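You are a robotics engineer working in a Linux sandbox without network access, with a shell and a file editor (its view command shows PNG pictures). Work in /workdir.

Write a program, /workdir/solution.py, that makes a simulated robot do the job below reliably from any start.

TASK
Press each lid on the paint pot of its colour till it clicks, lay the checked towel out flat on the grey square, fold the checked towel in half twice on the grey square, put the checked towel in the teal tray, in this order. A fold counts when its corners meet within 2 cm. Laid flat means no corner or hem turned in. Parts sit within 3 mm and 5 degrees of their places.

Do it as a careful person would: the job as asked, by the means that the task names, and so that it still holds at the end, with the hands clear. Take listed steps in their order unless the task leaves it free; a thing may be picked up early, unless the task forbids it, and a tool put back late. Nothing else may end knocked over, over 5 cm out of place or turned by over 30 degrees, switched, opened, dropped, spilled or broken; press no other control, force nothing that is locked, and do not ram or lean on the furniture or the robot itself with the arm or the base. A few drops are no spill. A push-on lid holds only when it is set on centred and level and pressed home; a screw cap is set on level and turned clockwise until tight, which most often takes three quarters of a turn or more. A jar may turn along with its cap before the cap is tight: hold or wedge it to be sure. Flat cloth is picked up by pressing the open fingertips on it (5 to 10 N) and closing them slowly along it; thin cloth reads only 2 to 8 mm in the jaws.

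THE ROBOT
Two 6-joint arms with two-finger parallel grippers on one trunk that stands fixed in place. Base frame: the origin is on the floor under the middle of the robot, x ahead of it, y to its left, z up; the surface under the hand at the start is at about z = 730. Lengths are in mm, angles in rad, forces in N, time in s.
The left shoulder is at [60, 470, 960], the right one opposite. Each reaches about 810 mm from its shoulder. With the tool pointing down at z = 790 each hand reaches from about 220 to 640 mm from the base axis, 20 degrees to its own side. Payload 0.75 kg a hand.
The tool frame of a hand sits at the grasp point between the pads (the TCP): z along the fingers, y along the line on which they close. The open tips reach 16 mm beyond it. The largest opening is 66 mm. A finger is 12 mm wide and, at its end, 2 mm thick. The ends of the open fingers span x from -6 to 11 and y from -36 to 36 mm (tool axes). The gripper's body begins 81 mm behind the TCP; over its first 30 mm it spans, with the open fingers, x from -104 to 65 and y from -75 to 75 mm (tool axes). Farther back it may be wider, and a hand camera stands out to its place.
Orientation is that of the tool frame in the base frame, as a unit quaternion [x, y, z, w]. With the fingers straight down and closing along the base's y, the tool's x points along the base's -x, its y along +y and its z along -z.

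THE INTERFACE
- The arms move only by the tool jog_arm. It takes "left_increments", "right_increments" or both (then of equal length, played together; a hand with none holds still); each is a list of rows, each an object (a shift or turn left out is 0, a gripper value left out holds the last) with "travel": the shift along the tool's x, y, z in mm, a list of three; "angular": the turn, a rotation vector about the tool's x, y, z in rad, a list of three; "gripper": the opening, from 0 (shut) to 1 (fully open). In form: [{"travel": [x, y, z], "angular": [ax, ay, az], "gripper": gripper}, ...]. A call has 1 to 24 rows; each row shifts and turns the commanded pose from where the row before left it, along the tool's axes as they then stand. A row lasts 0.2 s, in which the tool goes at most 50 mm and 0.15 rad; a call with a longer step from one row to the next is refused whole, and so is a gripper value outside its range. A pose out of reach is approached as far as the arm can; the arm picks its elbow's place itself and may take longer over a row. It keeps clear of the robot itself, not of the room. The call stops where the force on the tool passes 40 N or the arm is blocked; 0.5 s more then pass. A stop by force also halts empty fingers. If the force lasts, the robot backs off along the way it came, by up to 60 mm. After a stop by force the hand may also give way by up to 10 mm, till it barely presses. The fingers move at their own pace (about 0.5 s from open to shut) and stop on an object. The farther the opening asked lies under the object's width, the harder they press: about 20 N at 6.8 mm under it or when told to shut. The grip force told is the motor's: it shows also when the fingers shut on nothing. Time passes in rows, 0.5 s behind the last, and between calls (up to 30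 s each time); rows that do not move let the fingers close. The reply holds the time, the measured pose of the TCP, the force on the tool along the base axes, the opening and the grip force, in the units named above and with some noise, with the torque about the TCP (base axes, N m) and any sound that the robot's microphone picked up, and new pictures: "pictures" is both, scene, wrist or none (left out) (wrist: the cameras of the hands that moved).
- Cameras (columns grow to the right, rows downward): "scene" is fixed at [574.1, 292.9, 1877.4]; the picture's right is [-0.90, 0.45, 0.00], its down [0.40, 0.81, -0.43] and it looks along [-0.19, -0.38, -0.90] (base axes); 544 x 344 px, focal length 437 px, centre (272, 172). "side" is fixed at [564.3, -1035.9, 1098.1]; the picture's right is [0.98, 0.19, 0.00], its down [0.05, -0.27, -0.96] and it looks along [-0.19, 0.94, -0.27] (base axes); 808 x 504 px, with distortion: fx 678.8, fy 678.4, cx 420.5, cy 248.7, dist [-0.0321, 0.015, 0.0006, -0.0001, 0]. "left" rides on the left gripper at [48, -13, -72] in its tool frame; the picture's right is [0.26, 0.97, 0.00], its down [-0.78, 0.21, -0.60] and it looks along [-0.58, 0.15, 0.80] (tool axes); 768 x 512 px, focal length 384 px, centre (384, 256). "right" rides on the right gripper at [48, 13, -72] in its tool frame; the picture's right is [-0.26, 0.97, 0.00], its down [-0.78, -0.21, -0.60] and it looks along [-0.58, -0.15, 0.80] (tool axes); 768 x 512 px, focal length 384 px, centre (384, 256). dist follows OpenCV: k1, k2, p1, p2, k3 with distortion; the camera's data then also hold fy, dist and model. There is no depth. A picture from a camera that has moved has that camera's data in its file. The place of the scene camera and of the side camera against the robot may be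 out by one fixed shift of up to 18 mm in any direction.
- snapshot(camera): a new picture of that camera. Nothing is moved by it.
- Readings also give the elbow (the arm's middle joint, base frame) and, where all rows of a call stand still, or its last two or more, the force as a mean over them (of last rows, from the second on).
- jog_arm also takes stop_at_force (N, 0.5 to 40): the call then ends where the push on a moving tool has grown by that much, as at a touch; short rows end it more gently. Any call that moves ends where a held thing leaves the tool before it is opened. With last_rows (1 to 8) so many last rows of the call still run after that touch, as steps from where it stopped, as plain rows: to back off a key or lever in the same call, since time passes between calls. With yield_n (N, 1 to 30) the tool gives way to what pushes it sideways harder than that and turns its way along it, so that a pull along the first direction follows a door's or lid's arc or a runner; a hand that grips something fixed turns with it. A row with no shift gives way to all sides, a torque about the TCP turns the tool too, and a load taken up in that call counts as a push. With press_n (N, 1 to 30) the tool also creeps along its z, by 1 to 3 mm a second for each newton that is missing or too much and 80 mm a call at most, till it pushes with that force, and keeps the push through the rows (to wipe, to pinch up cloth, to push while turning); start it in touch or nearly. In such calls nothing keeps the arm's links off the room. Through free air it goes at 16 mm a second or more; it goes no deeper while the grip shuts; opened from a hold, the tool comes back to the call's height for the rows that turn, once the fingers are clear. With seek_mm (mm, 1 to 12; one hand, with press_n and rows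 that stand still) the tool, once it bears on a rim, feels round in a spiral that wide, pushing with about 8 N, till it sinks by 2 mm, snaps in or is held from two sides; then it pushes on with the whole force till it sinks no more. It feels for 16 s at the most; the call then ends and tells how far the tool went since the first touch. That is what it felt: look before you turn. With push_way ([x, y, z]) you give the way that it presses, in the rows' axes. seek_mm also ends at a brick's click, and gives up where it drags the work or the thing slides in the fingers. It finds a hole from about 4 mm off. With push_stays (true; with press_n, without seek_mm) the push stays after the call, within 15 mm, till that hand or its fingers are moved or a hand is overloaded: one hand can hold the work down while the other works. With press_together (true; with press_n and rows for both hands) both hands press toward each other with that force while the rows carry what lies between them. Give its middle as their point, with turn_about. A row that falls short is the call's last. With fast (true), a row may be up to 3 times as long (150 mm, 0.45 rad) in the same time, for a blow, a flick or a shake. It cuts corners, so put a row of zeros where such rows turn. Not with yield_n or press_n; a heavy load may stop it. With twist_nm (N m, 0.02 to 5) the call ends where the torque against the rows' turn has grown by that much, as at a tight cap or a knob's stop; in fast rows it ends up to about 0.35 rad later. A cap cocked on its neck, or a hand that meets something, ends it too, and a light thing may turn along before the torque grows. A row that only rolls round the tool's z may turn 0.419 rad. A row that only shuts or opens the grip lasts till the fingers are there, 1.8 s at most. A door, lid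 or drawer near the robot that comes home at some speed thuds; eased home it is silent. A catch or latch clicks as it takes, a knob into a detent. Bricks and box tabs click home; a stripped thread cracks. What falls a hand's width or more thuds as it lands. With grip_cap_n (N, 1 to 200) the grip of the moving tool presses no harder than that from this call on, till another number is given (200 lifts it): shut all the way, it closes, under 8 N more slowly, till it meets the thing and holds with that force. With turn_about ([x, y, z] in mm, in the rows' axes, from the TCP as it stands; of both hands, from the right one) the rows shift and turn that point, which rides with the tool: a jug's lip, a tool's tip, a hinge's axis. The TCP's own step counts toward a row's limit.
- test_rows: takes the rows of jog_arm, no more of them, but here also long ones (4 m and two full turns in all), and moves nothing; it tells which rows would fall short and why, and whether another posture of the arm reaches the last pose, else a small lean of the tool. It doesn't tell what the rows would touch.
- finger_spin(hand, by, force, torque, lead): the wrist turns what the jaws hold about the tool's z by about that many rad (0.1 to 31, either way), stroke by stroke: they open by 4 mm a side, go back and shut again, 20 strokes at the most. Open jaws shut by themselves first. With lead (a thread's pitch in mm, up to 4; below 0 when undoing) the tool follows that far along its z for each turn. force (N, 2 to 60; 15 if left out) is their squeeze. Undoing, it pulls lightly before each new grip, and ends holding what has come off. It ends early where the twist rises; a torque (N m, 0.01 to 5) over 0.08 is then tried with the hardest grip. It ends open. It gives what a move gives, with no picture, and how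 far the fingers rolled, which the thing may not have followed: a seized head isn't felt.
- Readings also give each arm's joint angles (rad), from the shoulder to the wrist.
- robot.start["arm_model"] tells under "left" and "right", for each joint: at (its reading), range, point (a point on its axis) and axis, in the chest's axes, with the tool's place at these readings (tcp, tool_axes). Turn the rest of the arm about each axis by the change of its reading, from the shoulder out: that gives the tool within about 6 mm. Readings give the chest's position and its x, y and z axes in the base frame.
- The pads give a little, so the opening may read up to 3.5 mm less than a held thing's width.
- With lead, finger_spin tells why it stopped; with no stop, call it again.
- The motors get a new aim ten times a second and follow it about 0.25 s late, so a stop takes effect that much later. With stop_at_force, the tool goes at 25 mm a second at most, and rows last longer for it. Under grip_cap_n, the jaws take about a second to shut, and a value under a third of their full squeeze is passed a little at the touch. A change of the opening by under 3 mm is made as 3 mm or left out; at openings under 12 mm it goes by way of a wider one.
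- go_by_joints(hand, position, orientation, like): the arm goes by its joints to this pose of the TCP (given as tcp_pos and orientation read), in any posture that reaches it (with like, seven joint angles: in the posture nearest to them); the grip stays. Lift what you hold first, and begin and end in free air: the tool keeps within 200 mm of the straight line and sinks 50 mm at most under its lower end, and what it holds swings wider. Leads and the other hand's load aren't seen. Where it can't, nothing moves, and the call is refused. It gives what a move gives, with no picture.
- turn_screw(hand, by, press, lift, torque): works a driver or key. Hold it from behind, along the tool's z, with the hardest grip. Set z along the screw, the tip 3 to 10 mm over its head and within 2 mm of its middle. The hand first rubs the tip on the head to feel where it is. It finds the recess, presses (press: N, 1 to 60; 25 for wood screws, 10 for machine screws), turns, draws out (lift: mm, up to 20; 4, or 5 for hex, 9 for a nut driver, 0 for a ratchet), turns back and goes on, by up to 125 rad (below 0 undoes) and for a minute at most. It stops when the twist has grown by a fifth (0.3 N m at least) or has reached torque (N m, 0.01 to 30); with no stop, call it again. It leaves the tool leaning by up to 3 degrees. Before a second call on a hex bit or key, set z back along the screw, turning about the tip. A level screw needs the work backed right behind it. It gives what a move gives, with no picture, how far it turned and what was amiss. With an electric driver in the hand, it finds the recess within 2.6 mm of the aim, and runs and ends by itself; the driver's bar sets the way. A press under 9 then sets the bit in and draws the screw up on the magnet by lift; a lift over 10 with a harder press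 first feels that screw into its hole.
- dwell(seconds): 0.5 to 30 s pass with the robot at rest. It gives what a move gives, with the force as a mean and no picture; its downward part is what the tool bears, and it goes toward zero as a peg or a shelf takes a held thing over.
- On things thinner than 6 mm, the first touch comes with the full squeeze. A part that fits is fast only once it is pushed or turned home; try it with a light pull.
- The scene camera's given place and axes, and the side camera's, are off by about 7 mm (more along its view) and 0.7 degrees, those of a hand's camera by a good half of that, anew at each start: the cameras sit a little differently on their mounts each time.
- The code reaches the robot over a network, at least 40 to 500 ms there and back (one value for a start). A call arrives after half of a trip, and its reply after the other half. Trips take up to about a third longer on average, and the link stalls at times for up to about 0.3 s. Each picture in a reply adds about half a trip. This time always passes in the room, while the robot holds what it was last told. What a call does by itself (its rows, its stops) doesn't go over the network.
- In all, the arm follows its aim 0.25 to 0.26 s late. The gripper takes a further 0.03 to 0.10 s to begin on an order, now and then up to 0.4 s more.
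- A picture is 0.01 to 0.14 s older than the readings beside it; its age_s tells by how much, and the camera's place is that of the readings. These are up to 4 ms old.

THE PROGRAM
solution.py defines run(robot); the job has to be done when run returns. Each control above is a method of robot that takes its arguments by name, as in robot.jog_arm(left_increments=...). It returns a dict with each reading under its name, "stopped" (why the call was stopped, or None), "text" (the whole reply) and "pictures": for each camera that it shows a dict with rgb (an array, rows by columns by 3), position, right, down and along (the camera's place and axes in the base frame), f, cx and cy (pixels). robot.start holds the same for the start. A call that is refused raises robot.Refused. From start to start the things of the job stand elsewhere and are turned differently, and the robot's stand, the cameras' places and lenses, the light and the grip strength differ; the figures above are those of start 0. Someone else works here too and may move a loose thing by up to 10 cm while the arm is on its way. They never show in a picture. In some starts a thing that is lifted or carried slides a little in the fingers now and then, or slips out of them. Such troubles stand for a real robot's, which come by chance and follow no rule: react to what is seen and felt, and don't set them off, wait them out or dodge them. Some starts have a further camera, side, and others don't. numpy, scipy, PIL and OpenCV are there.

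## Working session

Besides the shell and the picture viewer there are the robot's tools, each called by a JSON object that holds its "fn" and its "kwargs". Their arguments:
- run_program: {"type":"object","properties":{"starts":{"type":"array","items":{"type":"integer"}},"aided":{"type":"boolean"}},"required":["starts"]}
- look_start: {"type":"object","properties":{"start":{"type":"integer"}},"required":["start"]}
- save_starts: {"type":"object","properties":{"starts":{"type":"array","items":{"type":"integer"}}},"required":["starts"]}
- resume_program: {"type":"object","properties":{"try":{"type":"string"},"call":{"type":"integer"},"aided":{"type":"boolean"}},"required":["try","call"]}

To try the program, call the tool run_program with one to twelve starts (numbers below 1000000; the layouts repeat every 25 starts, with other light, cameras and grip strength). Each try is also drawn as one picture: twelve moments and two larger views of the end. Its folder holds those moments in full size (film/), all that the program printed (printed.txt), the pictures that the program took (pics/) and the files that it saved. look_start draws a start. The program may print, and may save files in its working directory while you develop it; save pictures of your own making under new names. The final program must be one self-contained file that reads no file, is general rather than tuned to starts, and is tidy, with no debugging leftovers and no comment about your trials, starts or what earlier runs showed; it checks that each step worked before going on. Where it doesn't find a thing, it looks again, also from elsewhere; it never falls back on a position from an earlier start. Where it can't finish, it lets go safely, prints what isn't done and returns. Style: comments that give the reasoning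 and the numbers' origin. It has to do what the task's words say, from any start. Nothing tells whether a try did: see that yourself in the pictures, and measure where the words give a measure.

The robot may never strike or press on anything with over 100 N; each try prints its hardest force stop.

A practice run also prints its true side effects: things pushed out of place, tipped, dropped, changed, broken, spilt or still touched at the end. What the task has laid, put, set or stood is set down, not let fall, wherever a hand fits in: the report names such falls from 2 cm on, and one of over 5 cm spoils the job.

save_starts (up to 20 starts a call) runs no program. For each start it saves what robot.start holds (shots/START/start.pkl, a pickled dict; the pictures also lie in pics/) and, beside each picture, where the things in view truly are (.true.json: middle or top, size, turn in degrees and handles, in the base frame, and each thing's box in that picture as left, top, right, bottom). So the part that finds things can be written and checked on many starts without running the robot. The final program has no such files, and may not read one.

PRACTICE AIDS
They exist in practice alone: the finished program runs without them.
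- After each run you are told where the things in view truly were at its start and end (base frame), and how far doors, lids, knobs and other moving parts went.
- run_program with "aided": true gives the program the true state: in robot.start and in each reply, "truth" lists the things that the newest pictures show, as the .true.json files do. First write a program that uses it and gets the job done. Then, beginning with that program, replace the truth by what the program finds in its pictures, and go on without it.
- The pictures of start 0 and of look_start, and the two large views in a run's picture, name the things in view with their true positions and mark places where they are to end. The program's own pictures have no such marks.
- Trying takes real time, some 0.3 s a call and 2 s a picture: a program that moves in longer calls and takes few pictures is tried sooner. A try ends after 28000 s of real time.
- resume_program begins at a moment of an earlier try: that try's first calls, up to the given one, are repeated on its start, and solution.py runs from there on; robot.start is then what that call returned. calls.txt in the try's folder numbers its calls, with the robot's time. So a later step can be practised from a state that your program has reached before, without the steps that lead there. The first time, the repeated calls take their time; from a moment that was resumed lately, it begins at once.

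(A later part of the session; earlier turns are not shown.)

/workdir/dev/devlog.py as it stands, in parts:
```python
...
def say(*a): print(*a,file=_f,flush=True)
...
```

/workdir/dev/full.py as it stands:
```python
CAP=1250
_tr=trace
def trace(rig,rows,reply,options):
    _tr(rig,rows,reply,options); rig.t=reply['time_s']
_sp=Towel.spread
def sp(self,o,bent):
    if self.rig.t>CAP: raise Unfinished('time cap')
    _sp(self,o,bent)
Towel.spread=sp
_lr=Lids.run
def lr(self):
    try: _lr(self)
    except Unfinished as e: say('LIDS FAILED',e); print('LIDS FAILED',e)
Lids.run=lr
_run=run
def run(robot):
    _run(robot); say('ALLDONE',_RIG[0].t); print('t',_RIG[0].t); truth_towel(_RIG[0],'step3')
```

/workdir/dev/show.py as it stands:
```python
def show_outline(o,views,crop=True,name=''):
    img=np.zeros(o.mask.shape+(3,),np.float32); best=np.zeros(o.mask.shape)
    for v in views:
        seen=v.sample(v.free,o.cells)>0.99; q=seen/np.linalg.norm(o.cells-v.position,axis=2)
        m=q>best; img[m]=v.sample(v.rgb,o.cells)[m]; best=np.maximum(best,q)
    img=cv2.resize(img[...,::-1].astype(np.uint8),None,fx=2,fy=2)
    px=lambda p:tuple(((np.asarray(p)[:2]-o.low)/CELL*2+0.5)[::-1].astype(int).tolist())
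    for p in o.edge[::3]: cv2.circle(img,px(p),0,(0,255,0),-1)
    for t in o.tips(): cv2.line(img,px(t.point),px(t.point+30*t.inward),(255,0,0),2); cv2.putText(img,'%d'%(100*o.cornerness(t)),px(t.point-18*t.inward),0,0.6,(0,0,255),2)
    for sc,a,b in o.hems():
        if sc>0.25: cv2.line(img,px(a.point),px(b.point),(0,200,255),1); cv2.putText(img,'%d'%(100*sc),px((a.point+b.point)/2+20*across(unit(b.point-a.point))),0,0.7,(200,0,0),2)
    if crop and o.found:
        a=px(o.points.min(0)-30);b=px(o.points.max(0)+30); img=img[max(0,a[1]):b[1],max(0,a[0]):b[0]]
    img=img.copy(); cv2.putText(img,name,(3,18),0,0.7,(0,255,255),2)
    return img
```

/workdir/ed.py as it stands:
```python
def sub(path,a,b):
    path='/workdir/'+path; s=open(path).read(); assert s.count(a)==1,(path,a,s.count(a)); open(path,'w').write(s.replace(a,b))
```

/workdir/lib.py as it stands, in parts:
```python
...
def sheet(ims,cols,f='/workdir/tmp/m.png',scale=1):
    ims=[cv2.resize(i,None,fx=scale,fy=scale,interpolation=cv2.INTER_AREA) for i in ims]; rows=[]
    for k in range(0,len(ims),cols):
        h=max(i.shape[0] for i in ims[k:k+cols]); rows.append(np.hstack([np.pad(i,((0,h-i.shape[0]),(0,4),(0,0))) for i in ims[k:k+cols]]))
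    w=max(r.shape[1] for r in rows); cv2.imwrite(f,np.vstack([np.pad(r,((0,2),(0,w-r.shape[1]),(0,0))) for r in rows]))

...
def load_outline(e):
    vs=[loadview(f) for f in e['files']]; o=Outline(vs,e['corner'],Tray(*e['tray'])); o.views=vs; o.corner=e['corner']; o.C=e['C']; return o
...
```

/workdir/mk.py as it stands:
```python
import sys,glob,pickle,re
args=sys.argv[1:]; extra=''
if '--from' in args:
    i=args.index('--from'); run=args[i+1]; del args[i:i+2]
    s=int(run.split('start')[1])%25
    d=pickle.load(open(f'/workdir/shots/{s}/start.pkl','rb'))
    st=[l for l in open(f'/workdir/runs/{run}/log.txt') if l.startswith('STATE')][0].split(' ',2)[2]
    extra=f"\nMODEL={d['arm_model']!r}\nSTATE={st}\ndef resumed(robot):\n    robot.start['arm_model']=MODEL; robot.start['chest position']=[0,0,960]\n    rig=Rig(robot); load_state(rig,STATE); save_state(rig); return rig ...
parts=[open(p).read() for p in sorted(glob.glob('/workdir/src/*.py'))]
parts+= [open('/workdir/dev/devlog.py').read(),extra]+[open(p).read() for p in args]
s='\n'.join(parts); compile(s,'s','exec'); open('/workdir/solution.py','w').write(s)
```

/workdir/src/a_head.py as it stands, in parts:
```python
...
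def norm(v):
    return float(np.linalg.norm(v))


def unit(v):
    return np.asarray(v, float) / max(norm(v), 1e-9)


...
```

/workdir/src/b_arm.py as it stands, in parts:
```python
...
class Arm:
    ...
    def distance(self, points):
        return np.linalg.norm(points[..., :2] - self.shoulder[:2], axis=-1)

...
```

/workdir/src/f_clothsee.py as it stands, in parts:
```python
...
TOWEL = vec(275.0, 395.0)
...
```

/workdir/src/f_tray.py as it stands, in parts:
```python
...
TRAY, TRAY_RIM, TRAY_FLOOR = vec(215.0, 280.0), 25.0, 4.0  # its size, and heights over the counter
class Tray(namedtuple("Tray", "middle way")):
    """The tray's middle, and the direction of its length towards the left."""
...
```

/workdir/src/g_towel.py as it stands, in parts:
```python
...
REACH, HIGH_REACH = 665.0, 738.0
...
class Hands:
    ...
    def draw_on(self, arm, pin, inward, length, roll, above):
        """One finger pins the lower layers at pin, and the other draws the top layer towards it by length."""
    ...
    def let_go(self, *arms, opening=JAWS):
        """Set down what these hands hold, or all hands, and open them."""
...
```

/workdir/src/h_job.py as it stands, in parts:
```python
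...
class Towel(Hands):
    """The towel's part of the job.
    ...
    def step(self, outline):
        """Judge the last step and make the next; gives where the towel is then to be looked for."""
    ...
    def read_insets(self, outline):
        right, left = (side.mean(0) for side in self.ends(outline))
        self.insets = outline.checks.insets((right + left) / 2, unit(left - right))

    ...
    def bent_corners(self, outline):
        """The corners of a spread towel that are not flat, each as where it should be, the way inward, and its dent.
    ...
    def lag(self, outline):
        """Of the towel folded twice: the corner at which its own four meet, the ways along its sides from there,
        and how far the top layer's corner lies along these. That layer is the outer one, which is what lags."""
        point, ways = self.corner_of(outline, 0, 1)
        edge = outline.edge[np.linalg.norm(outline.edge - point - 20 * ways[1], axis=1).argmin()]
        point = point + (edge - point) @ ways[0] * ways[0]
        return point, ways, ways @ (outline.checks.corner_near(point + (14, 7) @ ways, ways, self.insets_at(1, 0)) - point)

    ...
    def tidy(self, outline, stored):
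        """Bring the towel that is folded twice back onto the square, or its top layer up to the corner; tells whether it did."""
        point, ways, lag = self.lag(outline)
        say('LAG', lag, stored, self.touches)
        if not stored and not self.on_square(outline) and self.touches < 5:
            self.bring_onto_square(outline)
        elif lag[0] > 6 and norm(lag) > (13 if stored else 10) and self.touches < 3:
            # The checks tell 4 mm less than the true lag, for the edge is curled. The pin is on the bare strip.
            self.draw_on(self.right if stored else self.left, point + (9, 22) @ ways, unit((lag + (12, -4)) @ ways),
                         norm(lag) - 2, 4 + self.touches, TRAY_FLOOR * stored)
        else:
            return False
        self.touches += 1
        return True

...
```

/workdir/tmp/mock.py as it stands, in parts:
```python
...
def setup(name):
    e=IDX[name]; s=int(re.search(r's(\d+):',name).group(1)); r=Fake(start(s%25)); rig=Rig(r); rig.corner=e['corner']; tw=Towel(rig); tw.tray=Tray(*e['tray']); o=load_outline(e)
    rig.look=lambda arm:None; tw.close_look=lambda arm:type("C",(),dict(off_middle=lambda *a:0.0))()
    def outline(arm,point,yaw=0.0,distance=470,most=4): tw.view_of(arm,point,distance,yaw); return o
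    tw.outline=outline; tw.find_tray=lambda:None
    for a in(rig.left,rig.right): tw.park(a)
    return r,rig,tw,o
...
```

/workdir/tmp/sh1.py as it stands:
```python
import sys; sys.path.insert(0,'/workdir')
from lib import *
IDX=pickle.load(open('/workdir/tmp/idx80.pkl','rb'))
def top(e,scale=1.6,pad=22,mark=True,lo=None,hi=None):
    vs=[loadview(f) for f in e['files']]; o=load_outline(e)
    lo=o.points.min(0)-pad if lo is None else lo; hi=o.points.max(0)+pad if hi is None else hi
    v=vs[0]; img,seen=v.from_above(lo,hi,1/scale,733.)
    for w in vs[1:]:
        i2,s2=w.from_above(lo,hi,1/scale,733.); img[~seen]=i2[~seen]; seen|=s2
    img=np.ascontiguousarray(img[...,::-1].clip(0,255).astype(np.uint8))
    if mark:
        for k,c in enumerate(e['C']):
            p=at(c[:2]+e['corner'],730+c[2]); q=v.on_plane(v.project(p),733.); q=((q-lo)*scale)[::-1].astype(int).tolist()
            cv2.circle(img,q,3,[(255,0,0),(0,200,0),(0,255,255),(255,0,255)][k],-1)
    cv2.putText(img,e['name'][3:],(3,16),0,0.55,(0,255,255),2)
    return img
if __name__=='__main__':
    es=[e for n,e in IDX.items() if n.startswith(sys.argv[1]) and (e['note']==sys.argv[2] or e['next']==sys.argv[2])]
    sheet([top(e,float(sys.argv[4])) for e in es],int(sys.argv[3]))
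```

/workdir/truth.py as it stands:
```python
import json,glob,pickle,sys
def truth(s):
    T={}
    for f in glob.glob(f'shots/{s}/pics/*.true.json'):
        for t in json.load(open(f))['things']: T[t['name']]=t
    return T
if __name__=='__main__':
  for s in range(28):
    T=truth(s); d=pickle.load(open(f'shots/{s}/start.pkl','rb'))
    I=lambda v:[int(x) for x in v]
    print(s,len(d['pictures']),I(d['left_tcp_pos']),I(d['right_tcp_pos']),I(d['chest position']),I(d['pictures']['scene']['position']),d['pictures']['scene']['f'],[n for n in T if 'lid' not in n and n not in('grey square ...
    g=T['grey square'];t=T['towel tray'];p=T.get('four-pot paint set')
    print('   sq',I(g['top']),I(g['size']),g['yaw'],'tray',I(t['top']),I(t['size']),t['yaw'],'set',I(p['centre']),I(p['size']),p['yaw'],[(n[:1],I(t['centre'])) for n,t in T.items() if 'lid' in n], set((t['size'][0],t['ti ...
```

```bash
cd /workdir && cat src/b_arm.py
```

```text
# ---------------------------------------------------------------- the arms

JOINTS = [0, 1, 3, 4, 5, 6]  # the third of the seven readings belongs to no joint
# How far off the calibration's unknowns are likely to be: six joint zeros, the
# hand camera's turn and shift on its mount, and the shift of the whole arm.
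SPREAD = np.r_[np.radians([1.5, 0.5, 0.6, 3, 2.5, 3]), np.radians([0.4] * 3), [4.0] * 3, 15, 15, 1.5]
# How far each joint trails its command, measured by stepping it to and fro.
FRICTION = np.radians([0.1, 0.3, 0.38, 0.15, 0.18, 0.1])
# From shoulder to wrist the links are 606 mm long. Short of 580 the elbow keeps
# enough bend to be steered, and short of 550 enough for fine work.
STRETCH, EASY_STRETCH = 580.0, 550.0
ROLL = 160.0  # the hand turns half a turn either way from the arm's bearing; this leaves a margin


class Arm:
    """One arm's kinematics, and the errors that lie between its readings and the truth."""

    def __init__(self, name, start):
        model = start["arm_model"][name]
        chest = np.array(start["chest position"], float)
        self.name = name
        self.axis = np.array([unit(model["axis"][j]) for j in JOINTS])
        self.point = np.array([model["point"][j] for j in JOINTS]) + chest
        self.zero = np.array([model["at"][j] for j in JOINTS])
        self.range = np.array([model["range"][j] for j in JOINTS])
        self.tcp = np.array(model["tcp"]) + chest
        self.axes = Rotation.from_matrix(model["tool_axes"]).as_matrix()
        self.shoulder = self.point[1]
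        self.error = np.zeros(len(SPREAD))
        self.sightings = []
        self.lead = np.zeros(6)  # by how much each joint's command is ahead of the joint
        self.update(start)

    def update(self, reply):
        self.read_tcp = np.array(reply[self.name + "_tcp_pos"], float)
        self.read_axes = Rotation.from_quat(reply[self.name + "_orientation"]).as_matrix()
        self.joints = np.array(reply[self.name + "_joint angles"], float)[JOINTS]
        self.elbow = np.array(reply[self.name + "_elbow"], float)
        self.width = reply[self.name + "_gripper_width"]
        self.squeeze = reply[self.name + "_grip_force"]
        self.force = np.array(reply[self.name + "_ft_force"], float)

    def forward(self, joints):
        """The TCP, the tool's axes and the Jacobian at these joint angles."""
        spin, shift, axes, points = np.eye(3), np.zeros(3), [], []
        steps = turn(self.axis * (joints - self.zero)[:, None])
        for axis, point, step in zip(self.axis, self.point, steps):
            axes.append(spin @ axis)
            points.append(spin @ point + shift)
            shift = shift + spin @ (point - step @ point)
            spin = spin @ step
        tcp = spin @ self.tcp + shift
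        return tcp, spin @ self.axes, np.vstack([np.cross(axes, tcp - np.array(points)).T, np.transpose(axes)])

    def inverse(self, tcp, axes):
        """Joint angles for a pose, elbow up, or None where it is out of reach."""
        way = tcp - 200 * axes[:, 2] - self.shoulder  # the wrist lies 200 mm behind the TCP
        waist = np.arctan2(way[1], way[0])
        roll = np.radians(wrap(bearing(axes[:2, 1]) - 90 - np.degrees(waist)))
        joints = vec(waist * self.axis[0, 2], 0.4, 1.7, 0, 1.0, roll * -self.axis[0, 2])
        weight = np.repeat([1.0, 200.0], 3)
        for _ in range(40):
            here, here_axes, jacobian = self.forward(joints)
            miss = np.r_[tcp - here, rotvec(axes @ here_axes.T)] * weight
            if norm(miss) < 0.02:
                inside = np.all((joints > self.range[:, 0]) & (joints < self.range[:, 1]))
                return joints if inside else None
            jacobian = jacobian * weight[:, None]
            step = np.linalg.solve(jacobian.T @ jacobian + 4 * np.eye(6), jacobian.T @ miss)
            joints = joints + step * min(1.0, 0.4 / np.abs(step).max())
        return None

    def correction(self, joints, error=None):
        """The turn and shift that take a read pose to the true one at these joint angles."""
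        error = self.error if error is None else error
        tcp, axes, _ = self.forward(joints)
        true_tcp, true_axes, _ = self.forward(joints + error[:6])
        spin = true_axes @ axes.T
        return spin, true_tcp + error[12:] - spin @ tcp

    def pose(self):
        spin, shift = self.correction(self.joints)
        axes = spin @ self.read_axes
        return spin @ self.read_tcp + shift + TIP * axes[:, 2], axes

    @property
    def tip(self):
        return self.pose()[0]

    def as_read(self, tip, axes):
        """What TCP and axes will read when the hand truly has this pose."""
        tcp = tip - TIP * axes[:, 2]
        joints = self.inverse(tcp - self.error[12:], axes)
        spin, shift = self.correction(self.joints if joints is None else joints - self.error[:6])
        return spin.T @ (tcp - shift), spin.T @ axes

    def with_lead(self, poses):
        """The commands for a run of read poses: each joint is led by its friction, the way it is to go."""
        commands, last = [], None
        for tcp, axes in poses:
            joints = self.inverse(tcp, axes)
            if joints is not None:
                # The shoulder's friction grows with its load, and so with the reach.
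                friction = FRICTION + np.eye(6)[1] * np.radians(0.0017) * norm((tcp - self.shoulder)[:2])
                if last is not None:
                    # A very small turn takes up only part of the lead, so that it cannot overshoot by much.
                    self.lead = np.clip(self.lead + 4 * (joints - last), -friction, friction)
                last = joints
            twist = self.forward(self.joints if last is None else last)[2] @ self.lead
            commands.append((tcp + twist[:3], turn(twist[3:]) @ axes))
        return commands

    def stretch(self, tip, axes):
        return norm(tip - (200 + TIP) * axes[:, 2] - self.shoulder)

    def lean_for(self, tip, stretch=STRETCH):
        """The least lean with which the arm reaches tip."""
        needed = [self.stretch(tip, tool(self.bearing(tip), lean)) for lean in range(71)]
        return next((lean for lean, s in enumerate(needed) if s < stretch), int(np.argmin(needed)))

    def eased(self, tcp, axes, stretch):
        """The pose leaned about the fingertips until it needs no more than this stretch: a straight elbow locks."""
        tip = tcp + TIP * axes[:, 2]
        outward = turn(at(-across(heading(self.bearing(tip))), 0) * np.radians(0.25))
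        while stretch < self.stretch(tip, axes) > self.stretch(tip, outward @ axes):
            axes = outward @ axes
        return tip - TIP * axes[:, 2], axes

    def distance(self, points):
        return np.linalg.norm(points[..., :2] - self.shoulder[:2], axis=-1)

    def bearing(self, point):
        return bearing(np.asarray(point)[:2] - self.shoulder[:2])

    def reaching(self, tip, yaw=None):
        """A pose at tip, as upright as the reach allows and as near to yaw as the wrist's stops do."""
        towards = self.bearing(tip)
        roll = 0.0 if yaw is None else np.clip(wrap(yaw - towards), -ROLL, ROLL)
        return tip, tool(towards + roll, self.lean_for(tip), towards)

    def ends(self, start, end):
        """Two poses as position, tilt and yaw (rad), the yaw going the long way if the wrist's stop is in the short."""
        (tilt, yaw), (end_tilt, end_yaw) = tilt_and_yaw(start[1]), tilt_and_yaw(end[1])
        change, swing = wrap(end_yaw - yaw), self.bearing(end[0]) - self.bearing(start[0])
        if abs(change - swing) > 15:
            change = wrap(end_yaw - self.bearing(end[0])) - wrap(yaw - self.bearing(start[0])) + swing
        return np.r_[start[0], tilt, np.radians(yaw)], np.r_[end[0], end_tilt, np.radians(yaw + change)]

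    def camera(self, reading, error=None):
        """The hand camera's true position and axes, from the readings that came with a picture."""
        error = self.error if error is None else error
        joints, hand_axes, position, axes = reading
        spin, shift = self.correction(joints, error)
        return (spin @ (position + hand_axes @ error[9:12]) + shift,
                spin @ turn(hand_axes @ error[6:9]) @ axes)

    def hulls(self):
        """Sets of points whose convex hulls cover the fingers, the hand and the forearm."""
        tip, axes = self.pose()
        fingers = [[(x, side * (self.width / 2 + y), z - TIP) for z, xs, ys in FINGER for x in xs for y in ys]
                   for side in (-1, 1)]
        ball = 55 * np.vstack([np.eye(3), -np.eye(3)])
        forearm = np.vstack([tip - (200 + TIP) * axes[:, 2] + ball, self.elbow + ball])
        return [tip + np.array(points) @ axes.T for points in fingers + [HULL]] + [forearm]

    def view(self, picture, other):
        """A hand camera's picture with its true pose, and its fingers and the other arm masked out."""
        view = View(picture)
        view.reading = (self.joints, self.read_axes, view.position, view.axes)
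        view.position, view.axes = self.camera(view.reading)
        view.tip, view.hand_axes = self.pose()
        view.hide(self.hulls()[:2] + other.hulls())
        return view

    def calibrate(self, reading=None, position=None, axes=None):
        """Refit the errors, with one more sighting of where the camera truly was."""
        if reading is not None:
            self.sightings.append((reading, position, axes))

        def misses(scaled):
            out = [scaled]
            for reading, position, axes in self.sightings:
                model_position, model_axes = self.camera(reading, scaled * SPREAD)
                # The grid gives the camera to about 0.5 mm and 0.1 degrees.
                out += [(model_position - position) / 0.5, np.degrees(rotvec(model_axes @ axes.T)) / 0.1]
            return np.concatenate(out)

        self.error = least_squares(misses, self.error / SPREAD, loss="soft_l1", f_scale=3.0).x * SPREAD


# The fingers widen from the tips to their roots: tool z, then the spans in x and y.
FINGER = [(17.5, (-7.5, 9), (-1.5, 4)), (-45, (-34, 36), (-1.5, 24)), (-80, (-34, 36), (-1.5, 40))]

# The hand's outermost points in tool axes, from the fingertips: the box on its
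# bracket, the finger rail, the camera and the wrist.
HULL = np.array([(x, side * y, z) for side in (-1, 1) for xs, y, zs in (
    ((-110, -65), 25, (-100, -151)), ((-22, 22), 75, (-97, -127)), ((65,), 30, (-78, -104)),
    ((-35, 35), 35, (-160, -230))) for x in xs for z in zs])
# The room: the wall and its sill in x from the square's corner; the robot's own bench.
WALL, SILL, SILL_Z = 515.0, 462.0, 900.0
BENCH_X, BENCH_Z = 178.0, 832.0
OVER_ALL = 850.0  # fingertips at this height clear everything on the counter


class Rig:
    """Both arms, moved by their true poses."""

    def __init__(self, robot):
        self.robot = robot
        self.left, self.right = Arm("left", robot.start), Arm("right", robot.start)
        self.corner = None  # the grey square's near right corner
        self.scene_corner = None  # the same, as the scene camera has it
        self.snaps = 0  # how many have been heard

    def jog(self, rows, **options):
        """Play rows, given for each arm, in calls of at most 24."""
        count = max(len(r) for r in rows.values())
        for first in range(0, count, 24):
            reply = self.robot.jog_arm(
                **{arm.name + "_increments": r[first:first + 24] for arm, r in rows.items()}, **options)
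            self.left.update(reply)
            self.right.update(reply)
            self.snaps += any(line.startswith("heard") and ("snap" in line or "click" in line)
                              for line in reply["text"].splitlines())
            trace(self, rows, reply, options)
            if reply["stopped"]:
                for arm in rows:  # a stop sets the command to where the hand is
                    arm.lead = np.zeros(6)
                break
        return reply

    def move(self, paths, step=45.0, width=None, rest=0, **options):
        """Take each arm through its poses, starting from where it is read to be.

        The arms pass their n-th poses together; step is the most that a row of 0.2 s goes.
        """
        paths = {arm: path if isinstance(path, list) else [path] for arm, path in paths.items()}
        legs = [dict(zip(paths, goals)) for goals in zip(*paths.values())]
        poses = {arm: [(arm.read_tcp, arm.read_axes)] for arm in paths}
        for leg in legs:
            self.extend(poses, {arm: arm.as_read(*goal) for arm, goal in leg.items()}, step, 0.13, STRETCH + 12)
        if len(legs) > 1 and any(arm.inverse(*pose) is None for arm in poses for pose in poses[arm]):
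            # Rows are relative, so one that falls short would shift all later legs: start each afresh.
            for leg in legs:
                reply = self.move(leg, step, width, rest * (leg is legs[-1]), **options)
                if reply["stopped"]:
                    break
            return reply
        led = {arm: arm.with_lead(poses[arm]) for arm in paths}
        commands = {arm: led[arm][:1] for arm in paths}
        for goals in list(zip(*led.values()))[1:]:
            self.extend(commands, dict(zip(led, goals)), 49.9, 0.145, np.inf)  # the limits of a row
        rows = {arm: [{"travel": (axes.T @ (next_tcp - tcp)).tolist(), "angular": rotvec(axes.T @ next_axes).tolist()}
                      for (tcp, axes), (next_tcp, next_axes) in zip(path, path[1:])] + [{} for _ in range(rest)]
                for arm, path in commands.items()}
        if width is not None:
            for arm_rows in rows.values():
                arm_rows[0]["gripper"] = width / OPEN
        return self.jog(rows, **options)

    @staticmethod
    def extend(paths, goals, step, radians, stretch):
        """Continue each arm's list of poses to its goal, all in the same number of even steps."""
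        ends = {arm: arm.ends(path[-1], goals[arm]) for arm, path in paths.items()}
        count = int(max(np.ceil(max(norm((end - start)[:3]) / step, norm((end - start)[3:]) / radians, 0.5))
                        for start, end in ends.values()))
        while True:
            more = {arm: [arm.eased(x[:3], turn(at(x[3:5], 0)) @ tool(np.degrees(x[5])), stretch)
                          for x in np.linspace(start, end, count + 1)] for arm, (start, end) in ends.items()}
            if count > 200 or all(norm(rotvec(a[1].T @ b[1])) <= radians
                                  for path in more.values() for a, b in zip(path, path[1:])):
                break
            count += 1
        for arm, path in more.items():
            paths[arm] += path[1:]

    def settle(self, poses, within=2.0, degrees=1.0, tries=5, **options):
        """Joint friction leaves a hand some mm short: ask for the rest until it is there."""
        for attempt in range(tries + 1):
            off = {}
            for arm, (tip, axes) in poses.items():
                here, here_axes = arm.pose()
                if norm(tip - here) > within or np.degrees(norm(rotvec(axes @ here_axes.T))) > degrees:
                    off[arm] = (tip, axes)
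            if not off or attempt == tries:
                return not off
            self.move(off, step=20.0, **options)

    def room(self, arm, tip, axes):
        """By how many mm a pose is clear of the furniture and of the arm's own limits."""
        tcp = tip - TIP * axes[:, 2]
        joints = arm.inverse(tcp, axes)
        if joints is None:
            return -100.0
        x, _, z = (tip + HULL @ axes.T).T
        ahead = self.corner[0] + np.where(z > SILL_Z - 20, SILL, WALL) - x
        behind = np.maximum(x - BENCH_X, z - BENCH_Z) + 8  # the robot keeps off its bench by itself
        stops = np.minimum(joints - arm.range[:, 0], arm.range[:, 1] - joints)
        return min(ahead.min(), behind.min(), z.min() - 755,  # the tray's rim
                   600 - arm.stretch(tip, axes),
                   2 * np.degrees(stops.min()), np.degrees(abs(joints[4])))  # a straight wrist cannot be steered

    def best_axes(self, arm, tip, options):
        """Of (cost, axes) options the cheapest that has room at tip and on the last 45 mm before it."""
        best, least = None, np.inf
        for cost, axes in sorted(options, key=lambda option: option[0]):
            if cost < least:
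                room = min(self.room(arm, tip - back * axes[:, 2], axes) for back in (0, 45))
                cost += 6 * max(0.0, 14 - room) + 30 * max(0.0, 5 - room)
                cost += max(0.0, arm.stretch(tip, axes) - EASY_STRETCH)
                if cost < least:
                    best, least = axes, cost
        return best

    def level(self, arm, tip, yaw):
        """The most upright pose at tip with both fingertips at one height."""
        return tip, self.best_axes(arm, tip, [(abs(lean), tool(yaw, lean)) for lean in range(-45, 46, 3)])

    def press(self, arm, rows, force, **options):
        """Play rows while pushing straight down."""
        return self.jog({arm: rows}, press_n=force, push_way=(arm.pose()[1].T @ -UP).tolist(), **options)

    def travel(self, arm, tip, axes, height=OVER_ALL, **options):
        """Go to a pose over the top of things, turning the hand only well away from sill and bench."""
        def stage(point):
            return vec(np.clip(point[0], 270, self.corner[0] + 300), point[1], max(point[2], height))

        here, here_axes = arm.pose()
        path = [(here - np.clip(height - here[2], 0, 45) * here_axes[:, 2], here_axes), (stage(here), here_axes),
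                (stage(tip), axes), (tip, axes)]
        path = [pose for pose, before in zip(path, [(here, here_axes)] + path)
                if norm(pose[0] - before[0]) > 1 or pose[1] is not before[1]]
        return self.move({arm: path}, **options)

    def grip(self, arms, *widths, **options):
        return self.jog({arm: [{"gripper": w / OPEN} for w in widths] for arm in arms}, **options)

    def look(self, arm):
        """A picture from a hand at rest."""
        reply = self.jog({arm: [{}]}, pictures="wrist")
        return arm.view(reply["pictures"][arm.name], self.right if arm is self.left else self.left)

    def overview(self):
        """A picture from the scene camera, shifted to agree with the arms and with these masked out."""
        view = View(self.robot.snapshot(camera="scene")["pictures"]["scene"])
        if self.scene_corner is not None:
            view.position += at(self.corner - self.scene_corner, 0)
            view.hide(self.left.hulls() + self.right.hulls())
        return view
```

```bash
cd /workdir && cat > tmp/dec.py <<'EOF'
import sys; sys.path.insert(0,'/workdir'); sys.path.insert(0,'/workdir/tmp')
import lib
from sh1 import *
import traceback
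msgs=[]
lib.say=lambda *a: msgs.append(' '.join(str(x) for x in a))
class R: pass
last=None
for n,e in IDX.items():
    if not n.startswith(sys.argv[1]): continue
    run=n.split(':')[0]
    if run!=last:
        rig=R(); rig.left=rig.right=None; rig.corner=e['corner']; tw=Towel(rig); last=run
    if e['note'] not in('step1','step2','step3') and e['next']!='fold': continue
    tw.tray=Tray(*e['tray']); o=load_outline(e)
    if not o.found: continue
    act=[]
    for m in('put_away','fold_across','fold_lengthwise','spread','bring_onto_square','draw_on'):
        setattr(tw,m,lambda *a,m=m:act.append(m+(' %.0f'%a[3] if m=='draw_on' else '')))
    tw.outline=lambda *a,**k:o
    tw.tried=int(e['note'][-1]) if e['note'][:4]=='step' else 0; tw.touches=int(sys.argv[2]); tw.steps_done=0; msgs.clear()
    try: tw.step(o)
    except Exception: traceback.print_exc()
    C=e['C']; pairs=[int(norm(C[a]-C[b])) for a,b in((0,1),(3,2),(0,3),(1,2),(0,2),(1,3))]
    print(n,e['note'],e['next'],'=>',act,tw.steps_done,pairs if e['note'] in('step1','step2','step3') else C[:,2].astype(int),*[m for m in msgs if not m.startswith('SHAPE')])
EOF
time python3 tmp/dec.py 080 3
```

```text
080s106:278 step0 fold => ['spread'] 0 [6 7 3 1] DENT 0 0 5.9 DENT 1 0 1.2 DENT 0 1 2.6 DENT 1 1 17.8
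080s106:309 step1  => ['spread'] 0 [13, 28, 375, 392, 403, 364]
080s109:370 step0 fold => ['fold_lengthwise'] 1 [1 6 1 1] DENT 0 0 3.4 DENT 1 0 2.2 DENT 1 1 4.1
080s109:401 step1  => ['fold_across'] 2 [4, 7, 390, 395, 396, 389] ENDS 0 [0.7 5.4] hidden 2 ENDS 1 [-1.6  4.7] hidden 1
080s109:426 step2  => ['put_away'] 3 [12, 5, 5, 15, 4, 12] LAG [2.9 4.3] False 3 NEAT [2.9 4.3] even 0.99
080s109:448 step3  => ['put_away'] 3 [9, 7, 7, 13, 6, 14]
080s109:485 step3  => [] 4 [13, 11, 3, 21, 12, 16] LAG [-2.1  2.2] True 3 NEAT [-2.1  2.2] even 0.97
080s110:470 step0 fold => ['fold_lengthwise'] 1 [ 2 12  1  8] DENT 0 0 4.4 DENT 1 0 5.0 DENT 0 1 3.9 DENT 1 1 0.6
080s110:512 step1  => ['fold_across'] 2 [15, 4, 396, 390, 397, 389] ENDS 0 [1.3 2.7] hidden 1 ENDS 1 [3.  3.3] hidden 4
080s110:534 step2  => ['spread'] 0 [9, 4, 377, 381, 378, 380]
080s111:239 step0 fold => ['fold_lengthwise'] 1 [1 3 1 2] DENT 0 0 5.7 DENT 1 0 2.8 DENT 0 1 7.0 DENT 1 1 2.7
080s111:270 step1  => ['fold_across'] 2 [2, 8, 393, 391, 393, 391] ENDS 0 [-1.7  8.9] hidden -3 ENDS 1 [ 1.5 11.3] hidden -5
080s111:295 step2  => ['put_away'] 3 [2, 12, 15, 7, 8, 13] LAG [9.2 0.6] False 3 NEAT [9.2 0.6] even 0.94
080s111:326 step3  => [] 4 [4, 17, 15, 6, 8, 16] LAG [11.7 -3.9] True 3 NEAT [11.7 -3.9] even 0.90
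080s113:297 step0 fold => ['fold_lengthwise'] 1 [3 1 3 9] DENT 0 0 3.8 DENT 1 0 4.8 DENT 0 1 8.1 DENT 1 1 1.8
080s113:341 step1  => ['fold_across'] 2 [8, 9, 397, 394, 401, 390] ENDS 0 [1.4 1.4] hidden -4 ENDS 1 [-0.8  7.4] hidden -3
080s113:366 step2  => ['spread'] 0 [9, 36, 45, 12, 11, 42] LAG [-4. 28.] False 3
080s116:215 step0 fold => ['spread'] 0 [ 1 16  6  1] DENT 0 0 10.3 DENT 1 0 2.2 DENT 0 1 2.8 DENT 1 1 6.0
080s116:246 step1  => ['fold_across'] 2 [28, 7, 391, 377, 397, 371] ENDS 0 [-3.3  6.1] hidden -3 ENDS 1 [6.5 8.5] hidden 2
080s116:355 step0 fold => ['spread'] 0 [ 1 12  2  1] DENT 0 0 9.6 DENT 1 0 2.0 DENT 0 1 6.4 DENT 1 1 3.3
080s116:386 step1  => ['fold_across'] 2 [27, 6, 392, 381, 395, 378] ENDS 0 [-1.2  2.6] hidden -4 ENDS 1 [3.5 7. ] hidden -1
080s116:412 step2  => ['spread'] 0 [26, 27, 14, 19, 29, 21] LAG [33.4  1.8] False 3
080s122:431 step0 fold => ['fold_lengthwise'] 1 [ 3 19  1  1] DENT 0 0 5.5 DENT 1 0 4.0 DENT 0 1 1.7 DENT 1 1 5.2
080s122:473 step1  => ['fold_across'] 2 [21, 4, 396, 388, 396, 388] ENDS 0 [1.5 4.7] hidden -3 ENDS 1 [-3.3  5.6] hidden -4
080s122:498 step2  => ['put_away'] 3 [24, 4, 27, 28, 27, 25] LAG [14.5  1.9] False 3 NEAT [14.5  1.9] even 0.92
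080s122:534 step3  => [] 4 [16, 2, 19, 12, 18, 10] LAG [7.6 1. ] True 3 NEAT [7.6 1. ] even 0.97
080s129:380 step0 fold => ['fold_lengthwise'] 1 [5 1 8 1] DENT 0 0 3.7 DENT 1 0 6.3 DENT 0 1 4.3 DENT 1 1 2.3
080s129:411 step1  => ['fold_across'] 2 [17, 4, 391, 384, 395, 380] ENDS 0 [1.4 7. ] hidden -1 ENDS 1 [-3.9  4.2] hidden -1
080s129:436 step2  => ['spread'] 0 [19, 5, 10, 31, 15, 26] LAG [23.6 -0.7] False 3 NEAT [23.6 -0.7] even 0.96
080s129:473 step3  => ['spread'] 0 [21, 8, 7, 23, 9, 25] LAG [15.5 -5.1] True 3 NEAT [15.5 -5.1] even 0.55
080s132:527 step0 fold => ['fold_lengthwise'] 1 [ 1 11  4  1] DENT 0 0 8.8 DENT 1 0 1.5 DENT 0 1 4.0 DENT 1 1 4.3
080s132:569 step1  => ['fold_across'] 2 [10, 3, 395, 395, 397, 393] ENDS 0 [-2.1  6.6] hidden -2 ENDS 1 [1.7 6.3] hidden 6
080s132:594 step2  => ['spread'] 0 [7, 5, 15, 20, 19, 17] LAG [15.4  1.6] False 3 NEAT [15.4  1.6] even 0.99
080s132:631 step3  => [] 4 [11, 9, 7, 19, 17, 12] LAG [6.7 3.7] True 3 NEAT [6.7 3.7] even 0.97
080s146:241 step0 fold => ['fold_lengthwise'] 1 [2 1 1 7] DENT 0 0 4.0 DENT 1 0 3.7 DENT 0 1 4.2 DENT 1 1 2.4
080s146:283 step1  => ['fold_across'] 2 [7, 8, 396, 396, 402, 390] ENDS 0 [0.7 0.6] hidden -1 ENDS 1 [0.4 6. ] hidden -6
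080s146:308 step2  => ['spread'] 0 [7, 29, 33, 13, 14, 31] LAG [18.5 10.7] False 3 NEAT [18.5 10.7] even 0.59
080s146:343 step3  => ['spread'] 0 [13, 34, 20, 7, 16, 33] LAG [20.3  1. ] True 3 NEAT [20.3  1. ] even 0.46
080s148:248  fold => ['spread'] 0 [1 2 1 8]
080s148:290 step1  => ['spread'] 0 [25, 11, 396, 393, 407, 382]
080s148:568  fold => ['spread'] 0 [4 1 4 1]
080s148:610 step1  => [] 0 [20, 8, 396, 396, 402, 390]
080s148:635 step2  => [] 0 [21, 26, 20, 22, 16, 19]Traceback (most recent call last):
  File "/workdir/tmp/dec.py", line 22, in <module>
    try: tw.step(o)
         ~~~~~~~^^^
  File "/workdir/src/h_job.py", line 60, in step
    if self.tried >= 1 and self.lies_as(outline, HALF) and self.ends_meet(outline):
                                                           ~~~~~~~~~~~~~~^^^^^^^^^
  File "/workdir/src/h_job.py", line 150, in ends_meet
    lag = ways @ (outline.checks.corner_near(point + (4, 10) @ ways, ways, self.insets_at(left, 1)) - point)
                                                                           ~~~~~~~~~~~~~~^^^^^^^^^
  File "/workdir/src/h_job.py", line 122, in insets_at
    return np.where((left, not far), self.insets, BOTH_MARGINS - self.insets)
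                                                  ~~~~~~~~~~~~~^~~~~~~~~~~~~
TypeError: unsupported operand type(s) for -: 'float' and 'NoneType'
Traceback (most recent call last):
  File "/workdir/tmp/dec.py", line 22, in <module>
    try: tw.step(o)
         ~~~~~~~^^^
  File "/workdir/src/h_job.py", line 52, in step
    if (stored or self.tried == 2) and self.tidy(outline, stored):
                                       ~~~~~~~~~^^^^^^^^^^^^^^^^^
  File "/workdir/src/h_job.py", line 562, in tidy
    point, ways, lag = self.lag(outline)
                       ~~~~~~~~^^^^^^^^^
  File "/workdir/src/h_job.py", line 165, in lag
    return point, ways, ways @ (outline.checks.corner_near(point + (14, 7) @ ways, ways, self.insets_at(1, 0)) - point)
                                                                                         ~~~~~~~~~~~~~~^^^^^^
  File "/workdir/src/h_job.py", line 122, in insets_at
    return np.where((left, not far), self.insets, BOTH_MARGINS - self.insets)
                                                  ~~~~~~~~~~~~~^~~~~~~~~~~~~
TypeError: unsupported operand type(s) for -: 'float' and 'NoneType'

real	0m12.953s
user	0m12.816s
sys	0m0.519s
```

```bash
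cd /workdir && grep -n "SHAPE\|HALFWAY\|PAIRS" runs/080_start148/log.txt | cut -c1-200; grep -n "SHAPE\|HALFWAY\|PAIRS" runs/080_start113/log.txt | cut -c1-200; cat > tmp/d2.py <<'EOF'
import sys; sys.path.insert(0,'/workdir'); sys.path.insert(0,'/workdir/tmp')
from sh1 import *
ims=[]
for n in ('080s148:248','080s148:568','080s106:278','080s113:366','080s129:436'):
    e=IDX[n]; o=load_outline(e); print(n,o.bent_corners(),o.area/TOWEL.prod()); ims.append(top(e,1.2))
sheet(ims,3)
EOF
python3 tmp/d2.py
```

```text
306:SHAPE [275. 395.] off [-11.9  -2.4   0.6   6.1] dent 10.6 wave 9.6 area 0.99 [15.6 -3.5] [308.  398.2]
308:SHAPE [275. 395.] off [-11.9  -2.4   0.6   6.1] dent 10.6 wave 9.6 area 0.99 [15.6 -3.5] [308.  398.2]
324:SHAPE [275. 395.] off [ 4.3 -3.5  1.  -1.8] dent 6.9 wave 3.4 area 1.01 [20.  17.8] [321.8 432.9]
338:HALFWAY -4.9
388:PAIRS step1 [25, 11, 396, 393, 407, 382]
395:SHAPE [137.5 395. ] off [-0.6 -2.4 14.4 -2.3] dent 20.5 wave 16.8 area 1.01 [27.5 11.5] [182. 418.]
748:SHAPE [275. 395.] off [-10.9  -9.3   0.7   9.2] dent 11.9 wave 9.9 area 0.99 [  8.1 -17. ] [315.3 386.5]
750:SHAPE [275. 395.] off [-10.9  -9.3   0.7   9.2] dent 11.9 wave 9.9 area 0.99 [  8.1 -17. ] [315.3 386.5]
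766:SHAPE [275. 395.] off [ 2.5 -5.8  0.8 -0.1] dent 4.9 wave 4.1 area 1.00 [15.6 16. ] [336.5 435.4]
780:HALFWAY -4.9
830:PAIRS step1 [20, 8, 396, 396, 402, 390]
837:SHAPE [137.5 395. ] off [-5.7 -1.3 10.4 -5.9] dent 13.4 wave 13.7 area 1.00 [27.5 16.2] [184.9 419.5]
860:PAIRS step2 [21, 26, 20, 22, 16, 19]
866:SHAPE [137.5 197.5] off [ 1.1 -3.3 13.9 -2.2] dent 10.0 wave 6.7 area 1.02 [32.9  5.5] [189.3 223. ]
899:PAIRS step3 [12, 35, 41, 53, 65, 33]
335:SHAPE [275. 395.] off [-37.4 -21.5  -1.8  11.3] dent 15.2 wave 24.3 area 0.94 [22.3 32.5] [309.5 425.5]
337:SHAPE [275. 395.] off [-37.4 -21.5  -1.8  11.3] dent 15.2 wave 24.3 area 0.94 [22.3 32.5] [309.5 425.5]
355:SHAPE [275. 395.] off [-17.8 -13.3  -6.3  -0.9] dent 7.5 wave 7.0 area 0.95 [-6.4 -3.5] [277.7 395.5]
357:SHAPE [275. 395.] off [-17.8 -13.3  -6.3  -0.9] dent 7.5 wave 7.0 area 0.95 [-6.4 -3.5] [277.7 395.5]
375:SHAPE [275. 395.] off [-28.7 -21.9   0.8  10.4] dent 12.8 wave 15.5 area 0.95 [25.7 25. ] [308. 421.]
377:SHAPE [275. 395.] off [-28.7 -21.9   0.8  10.4] dent 12.8 wave 15.5 area 0.95 [25.7 25. ] [308. 421.]
402:SHAPE [275. 395.] off [-1.  -4.5  2.6  2. ] dent 6.0 wave 2.2 area 1.01 [11. 25.] [296.  435.8]
403:HALFWAY -4.9
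453:PAIRS step1 [8, 9, 396, 393, 400, 389]
462:SHAPE [137.5 395. ] off [-1.4 -5.9  6.7 -3. ] dent 11.9 wave 6.1 area 0.99 [47.  14.6] [188.  419.5]
485:PAIRS step2 [9, 36, 45, 12, 11, 42]
491:SHAPE [137.5 197.5] off [ 4.4 -7.3 21.7 -3. ] dent 11.8 wave 5.1 area 1.03 [54.3 17.5] [191.  233.5]
847:SHAPE [275. 395.] off [-21.2  -6.3 -13.5   2.6] dent 44.7 wave 34.7 area 0.94 [15.1 16. ] [306.5 425.5]
849:SHAPE [275. 395.] off [-21.2  -6.3 -13.5   2.6] dent 44.7 wave 34.7 area 0.94 [15.1 16. ] [306.5 425.5]
930:PAIRS step3 [227, 233, 266, 357, 133, 392]
080s148:248 [] 1.0110448791714615
080s148:568 [] 1.005783659378596
080s106:278 [] 0.987825086306099
080s113:366 [(array([289.5, 246.2]), array([ 0.8, -0.7]), np.float64(11.499068208796386)), (array([420. , 260.6]), array([-0.7, -0.7]), np.float64(14.905149696227719))] 0.25732336018411966
080s129:436 [] 0.27176064441887227
```

View /workdir/tmp/m.png

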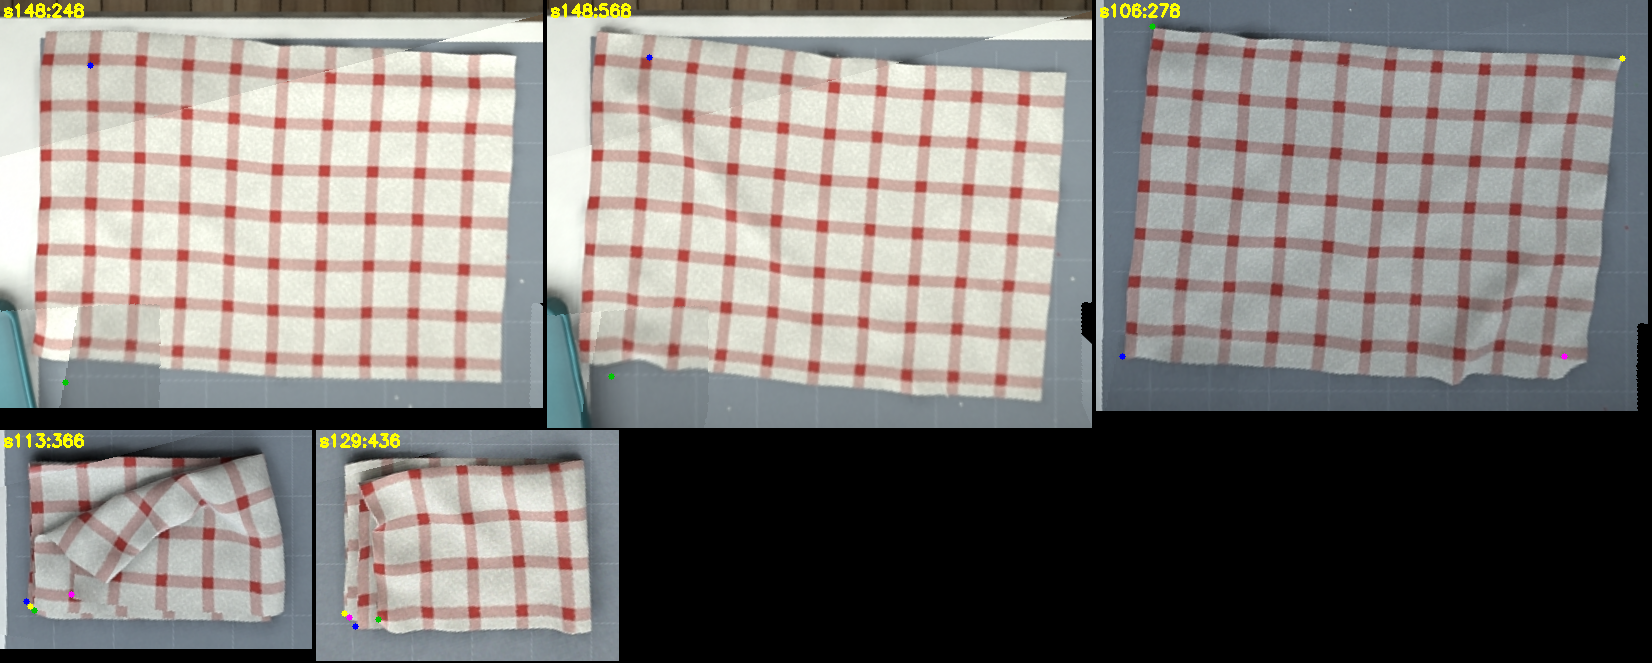

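```bash
cd /workdir && cat > tmp/mock4.py <<'EOF'
import sys; sys.argv=sys.argv[:1]
exec(open('/workdir/tmp/mock.py').read().split("if __name__")[0])
IDX=pickle.load(open('tmp/idx80.pkl','rb')); lib.debug_view=lambda *a:None
def t(name,flat,tried,wmin=2.5):
    print('==',name); r,rig,tw,o=setup(name); r.taut=335; r.wmin=wmin
    tw.read_insets(load_outline(IDX[flat])); tw.tried=tried
    try: print(tw.step(o)); tw.let_go(); print('  t',round(r.t))
    except Exception: traceback.print_exc()
t('080s109:370','080s109:370',0)
t('080s116:215','080s116:215',0)
t('080s122:431','080s122:431',0)
t('080s113:297','080s113:297',0)
t('080s129:436','080s129:380',2)
t('080s132:594','080s132:527',2)
t('080s146:308','080s146:241',2)
t('080s148:635','080s148:568',2)
t('080s129:473','080s129:380',3)
t('080s146:343','080s146:241',3)
t('080s109:426','080s109:370',2,8)
EOF
time python3 tmp/mock4.py 2>&1 | grep -v "^SHAPE" | cut -c1-220
```

```text
Traceback (most recent call last):
  File "/workdir/tmp/mock4.py", line 7, in t
    try: print(tw.step(o)); tw.let_go(); print('  t',round(r.t))
               ~~~~~~~^^^
  File "/workdir/src/h_job.py", line 68, in step
    self.fold_lengthwise(outline)
    ~~~~~~~~~~~~~~~~~~~~^^^^^^^^^
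  File "/workdir/src/h_job.py", line 518, in fold_lengthwise
    if not self.caught(self.left, self.raise_middle(self.left, left, -way, side, phase), bearing(-way)):
                                  ~~~~~~~~~~~~~~~~~^^^^^^^^^^^^^^^^^^^^^^^^^^^^^^^^^^^^
  File "/workdir/src/h_job.py", line 492, in raise_middle
    off = Outline([self.rig.look(arm)], self.rig.corner, self.tray).checks.off_middle(point, side, phase)
          ~~~~~~~^^^^^^^^^^^^^^^^^^^^^^^^^^^^^^^^^^^^^^^^^^^^^^^^^^
  File "/workdir/src/f_clothsee.py", line 53, in __init__
    view.classes = view.classes or self.classify(view)
                   ^^^^^^^^^^^^
AttributeError: 'NoneType' object has no attribute 'classes'
Traceback (most recent call last):
  File "/workdir/tmp/mock4.py", line 7, in t
    try: print(tw.step(o)); tw.let_go(); print('  t',round(r.t))
               ~~~~~~~^^^
  File "/workdir/src/h_job.py", line 68, in step
    self.fold_lengthwise(outline)
    ~~~~~~~~~~~~~~~~~~~~^^^^^^^^^
  File "/workdir/src/h_job.py", line 513, in fold_lengthwise
    self.raise_middle(self.left, right, -way, side, phase)
    ~~~~~~~~~~~~~~~~~^^^^^^^^^^^^^^^^^^^^^^^^^^^^^^^^^^^^^
  File "/workdir/src/h_job.py", line 492, in raise_middle
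    off = Outline([self.rig.look(arm)], self.rig.corner, self.tray).checks.off_middle(point, side, phase)
          ~~~~~~~^^^^^^^^^^^^^^^^^^^^^^^^^^^^^^^^^^^^^^^^^^^^^^^^^^
  File "/workdir/src/f_clothsee.py", line 53, in __init__
    view.classes = view.classes or self.classify(view)
                   ^^^^^^^^^^^^
AttributeError: 'NoneType' object has no attribute 'classes'
Traceback (most recent call last):
  File "/workdir/tmp/mock4.py", line 7, in t
    try: print(tw.step(o)); tw.let_go(); print('  t',round(r.t))
               ~~~~~~~^^^
  File "/workdir/src/h_job.py", line 68, in step
    self.fold_lengthwise(outline)
    ~~~~~~~~~~~~~~~~~~~~^^^^^^^^^
  File "/workdir/src/h_job.py", line 513, in fold_lengthwise
    self.raise_middle(self.left, right, -way, side, phase)
    ~~~~~~~~~~~~~~~~~^^^^^^^^^^^^^^^^^^^^^^^^^^^^^^^^^^^^^
  File "/workdir/src/h_job.py", line 492, in raise_middle
    off = Outline([self.rig.look(arm)], self.rig.corner, self.tray).checks.off_middle(point, side, phase)
          ~~~~~~~^^^^^^^^^^^^^^^^^^^^^^^^^^^^^^^^^^^^^^^^^^^^^^^^^^
  File "/workdir/src/f_clothsee.py", line 53, in __init__
    view.classes = view.classes or self.classify(view)
                   ^^^^^^^^^^^^
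AttributeError: 'NoneType' object has no attribute 'classes'
== 080s109:370
DENT 0 0 3.4
DENT 1 0 2.2
DENT 1 1 4.1
HALFWAY 4.9
== 080s116:215
DENT 0 0 10.3
DENT 1 0 2.2
DENT 0 1 2.8
DENT 1 1 6.0
HEMS 0.98 2 pulls 0 lays 0
SWEEP left [ 1.9 25.1] 10.278921164995648
(150, 230)
  t 22
== 080s122:431
DENT 0 0 5.5
DENT 1 0 4.0
DENT 0 1 1.7
DENT 1 1 5.2
HALFWAY -4.9
== 080s113:297
DENT 0 0 3.8
DENT 1 0 4.8
DENT 0 1 8.1
DENT 1 1 1.8
HALFWAY -4.9
== 080s129:436
LAG [23.6 -0.7] False 0
(100, 100)
  t 15
== 080s132:594
LAG [15.4  1.6] False 0
(100, 100)
  t 15
== 080s146:308
LAG [18.5 10.7] False 0
(100, 100)
  t 15
== 080s148:635
LAG [26.5  3.4] False 0
(100, 100)
  t 16
== 080s129:473
LAG [15.5 -5.1] True 0
[ 381. -206.]
  t 17
== 080s146:343
LAG [20.3  1. ] True 0
   !! unreachable right [ 715.9 -264.6  756.4] touch
   !! unreachable right [ 715.9 -264.6  744.4] touch
[ 396. -173.]
  t 15
== 080s109:426
LAG [2.9 4.3] False 0
NEAT [2.9 4.3] even 0.99
PINCH right [157.9  76. ] twist -90 8 0.0
[ 372. -158.]
  t 45
real	0m12.718s
user	0m12.624s
sys	0m0.396s
```

```bash
cd /workdir && python3 - <<'EOF'
from ed import sub
sub('src/h_job.py','''        say('LAG', lag, stored, self.touches)
''','''        say('LAG', lag, stored, self.touches)
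        arm, pin = self.right if stored else self.left, point + (9, 22) @ ways  # on the bare strip of the lower layers
''')
sub('src/h_job.py','''        elif lag[0] > 6 and norm(lag) > (13 if stored else 10) and self.touches < 3:
            # The checks tell 4 mm less than the true lag, for the edge is curled. The pin is on the bare strip.
            self.draw_on(self.right if stored else self.left, point + (9, 22) @ ways, unit((lag + (12, -4)) @ ways),
                         norm(lag) - 2, 4 + self.touches, TRAY_FLOOR * stored)
''','''        elif lag[0] > 6 and norm(lag) > (13 if stored else 10) and self.touches < 3 and arm.distance(pin) < REACH:
            # The checks tell 4 mm less than the true lag, for the edge is curled.
            self.draw_on(arm, pin, unit((lag + (12, -4)) @ ways), norm(lag) - 2, 4 + self.touches, TRAY_FLOOR * stored)
''')
EOF
sed -i 's/CAP=1250/CAP=1200/' dev/full.py; python3 tmp/mock4.py 2>&1 | grep -v "^SHAPE" | tail -22 | cut -c1-200; python3 mk.py dev/full.py
```

```text
== 080s148:635
LAG [26.5  3.4] False 0
(100, 100)
  t 16
== 080s129:473
LAG [15.5 -5.1] True 0
[ 381. -206.]
  t 17
== 080s146:343
LAG [20.3  1. ] True 0
NEAT [20.3  1. ] even 0.46
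HEMS 0.26 0 pulls 0 lays 0
TIP [ 339.1 -227.8] Tip 31  shift [0. 0.]
PINCH right [ 380.2 -205.7] twist 0 2.5 0.1
(150, 230)
  t 28
== 080s109:426
LAG [2.9 4.3] False 0
NEAT [2.9 4.3] even 0.99
PINCH right [157.9  76. ] twist -90 8 0.0
[ 372. -158.]
  t 45
```

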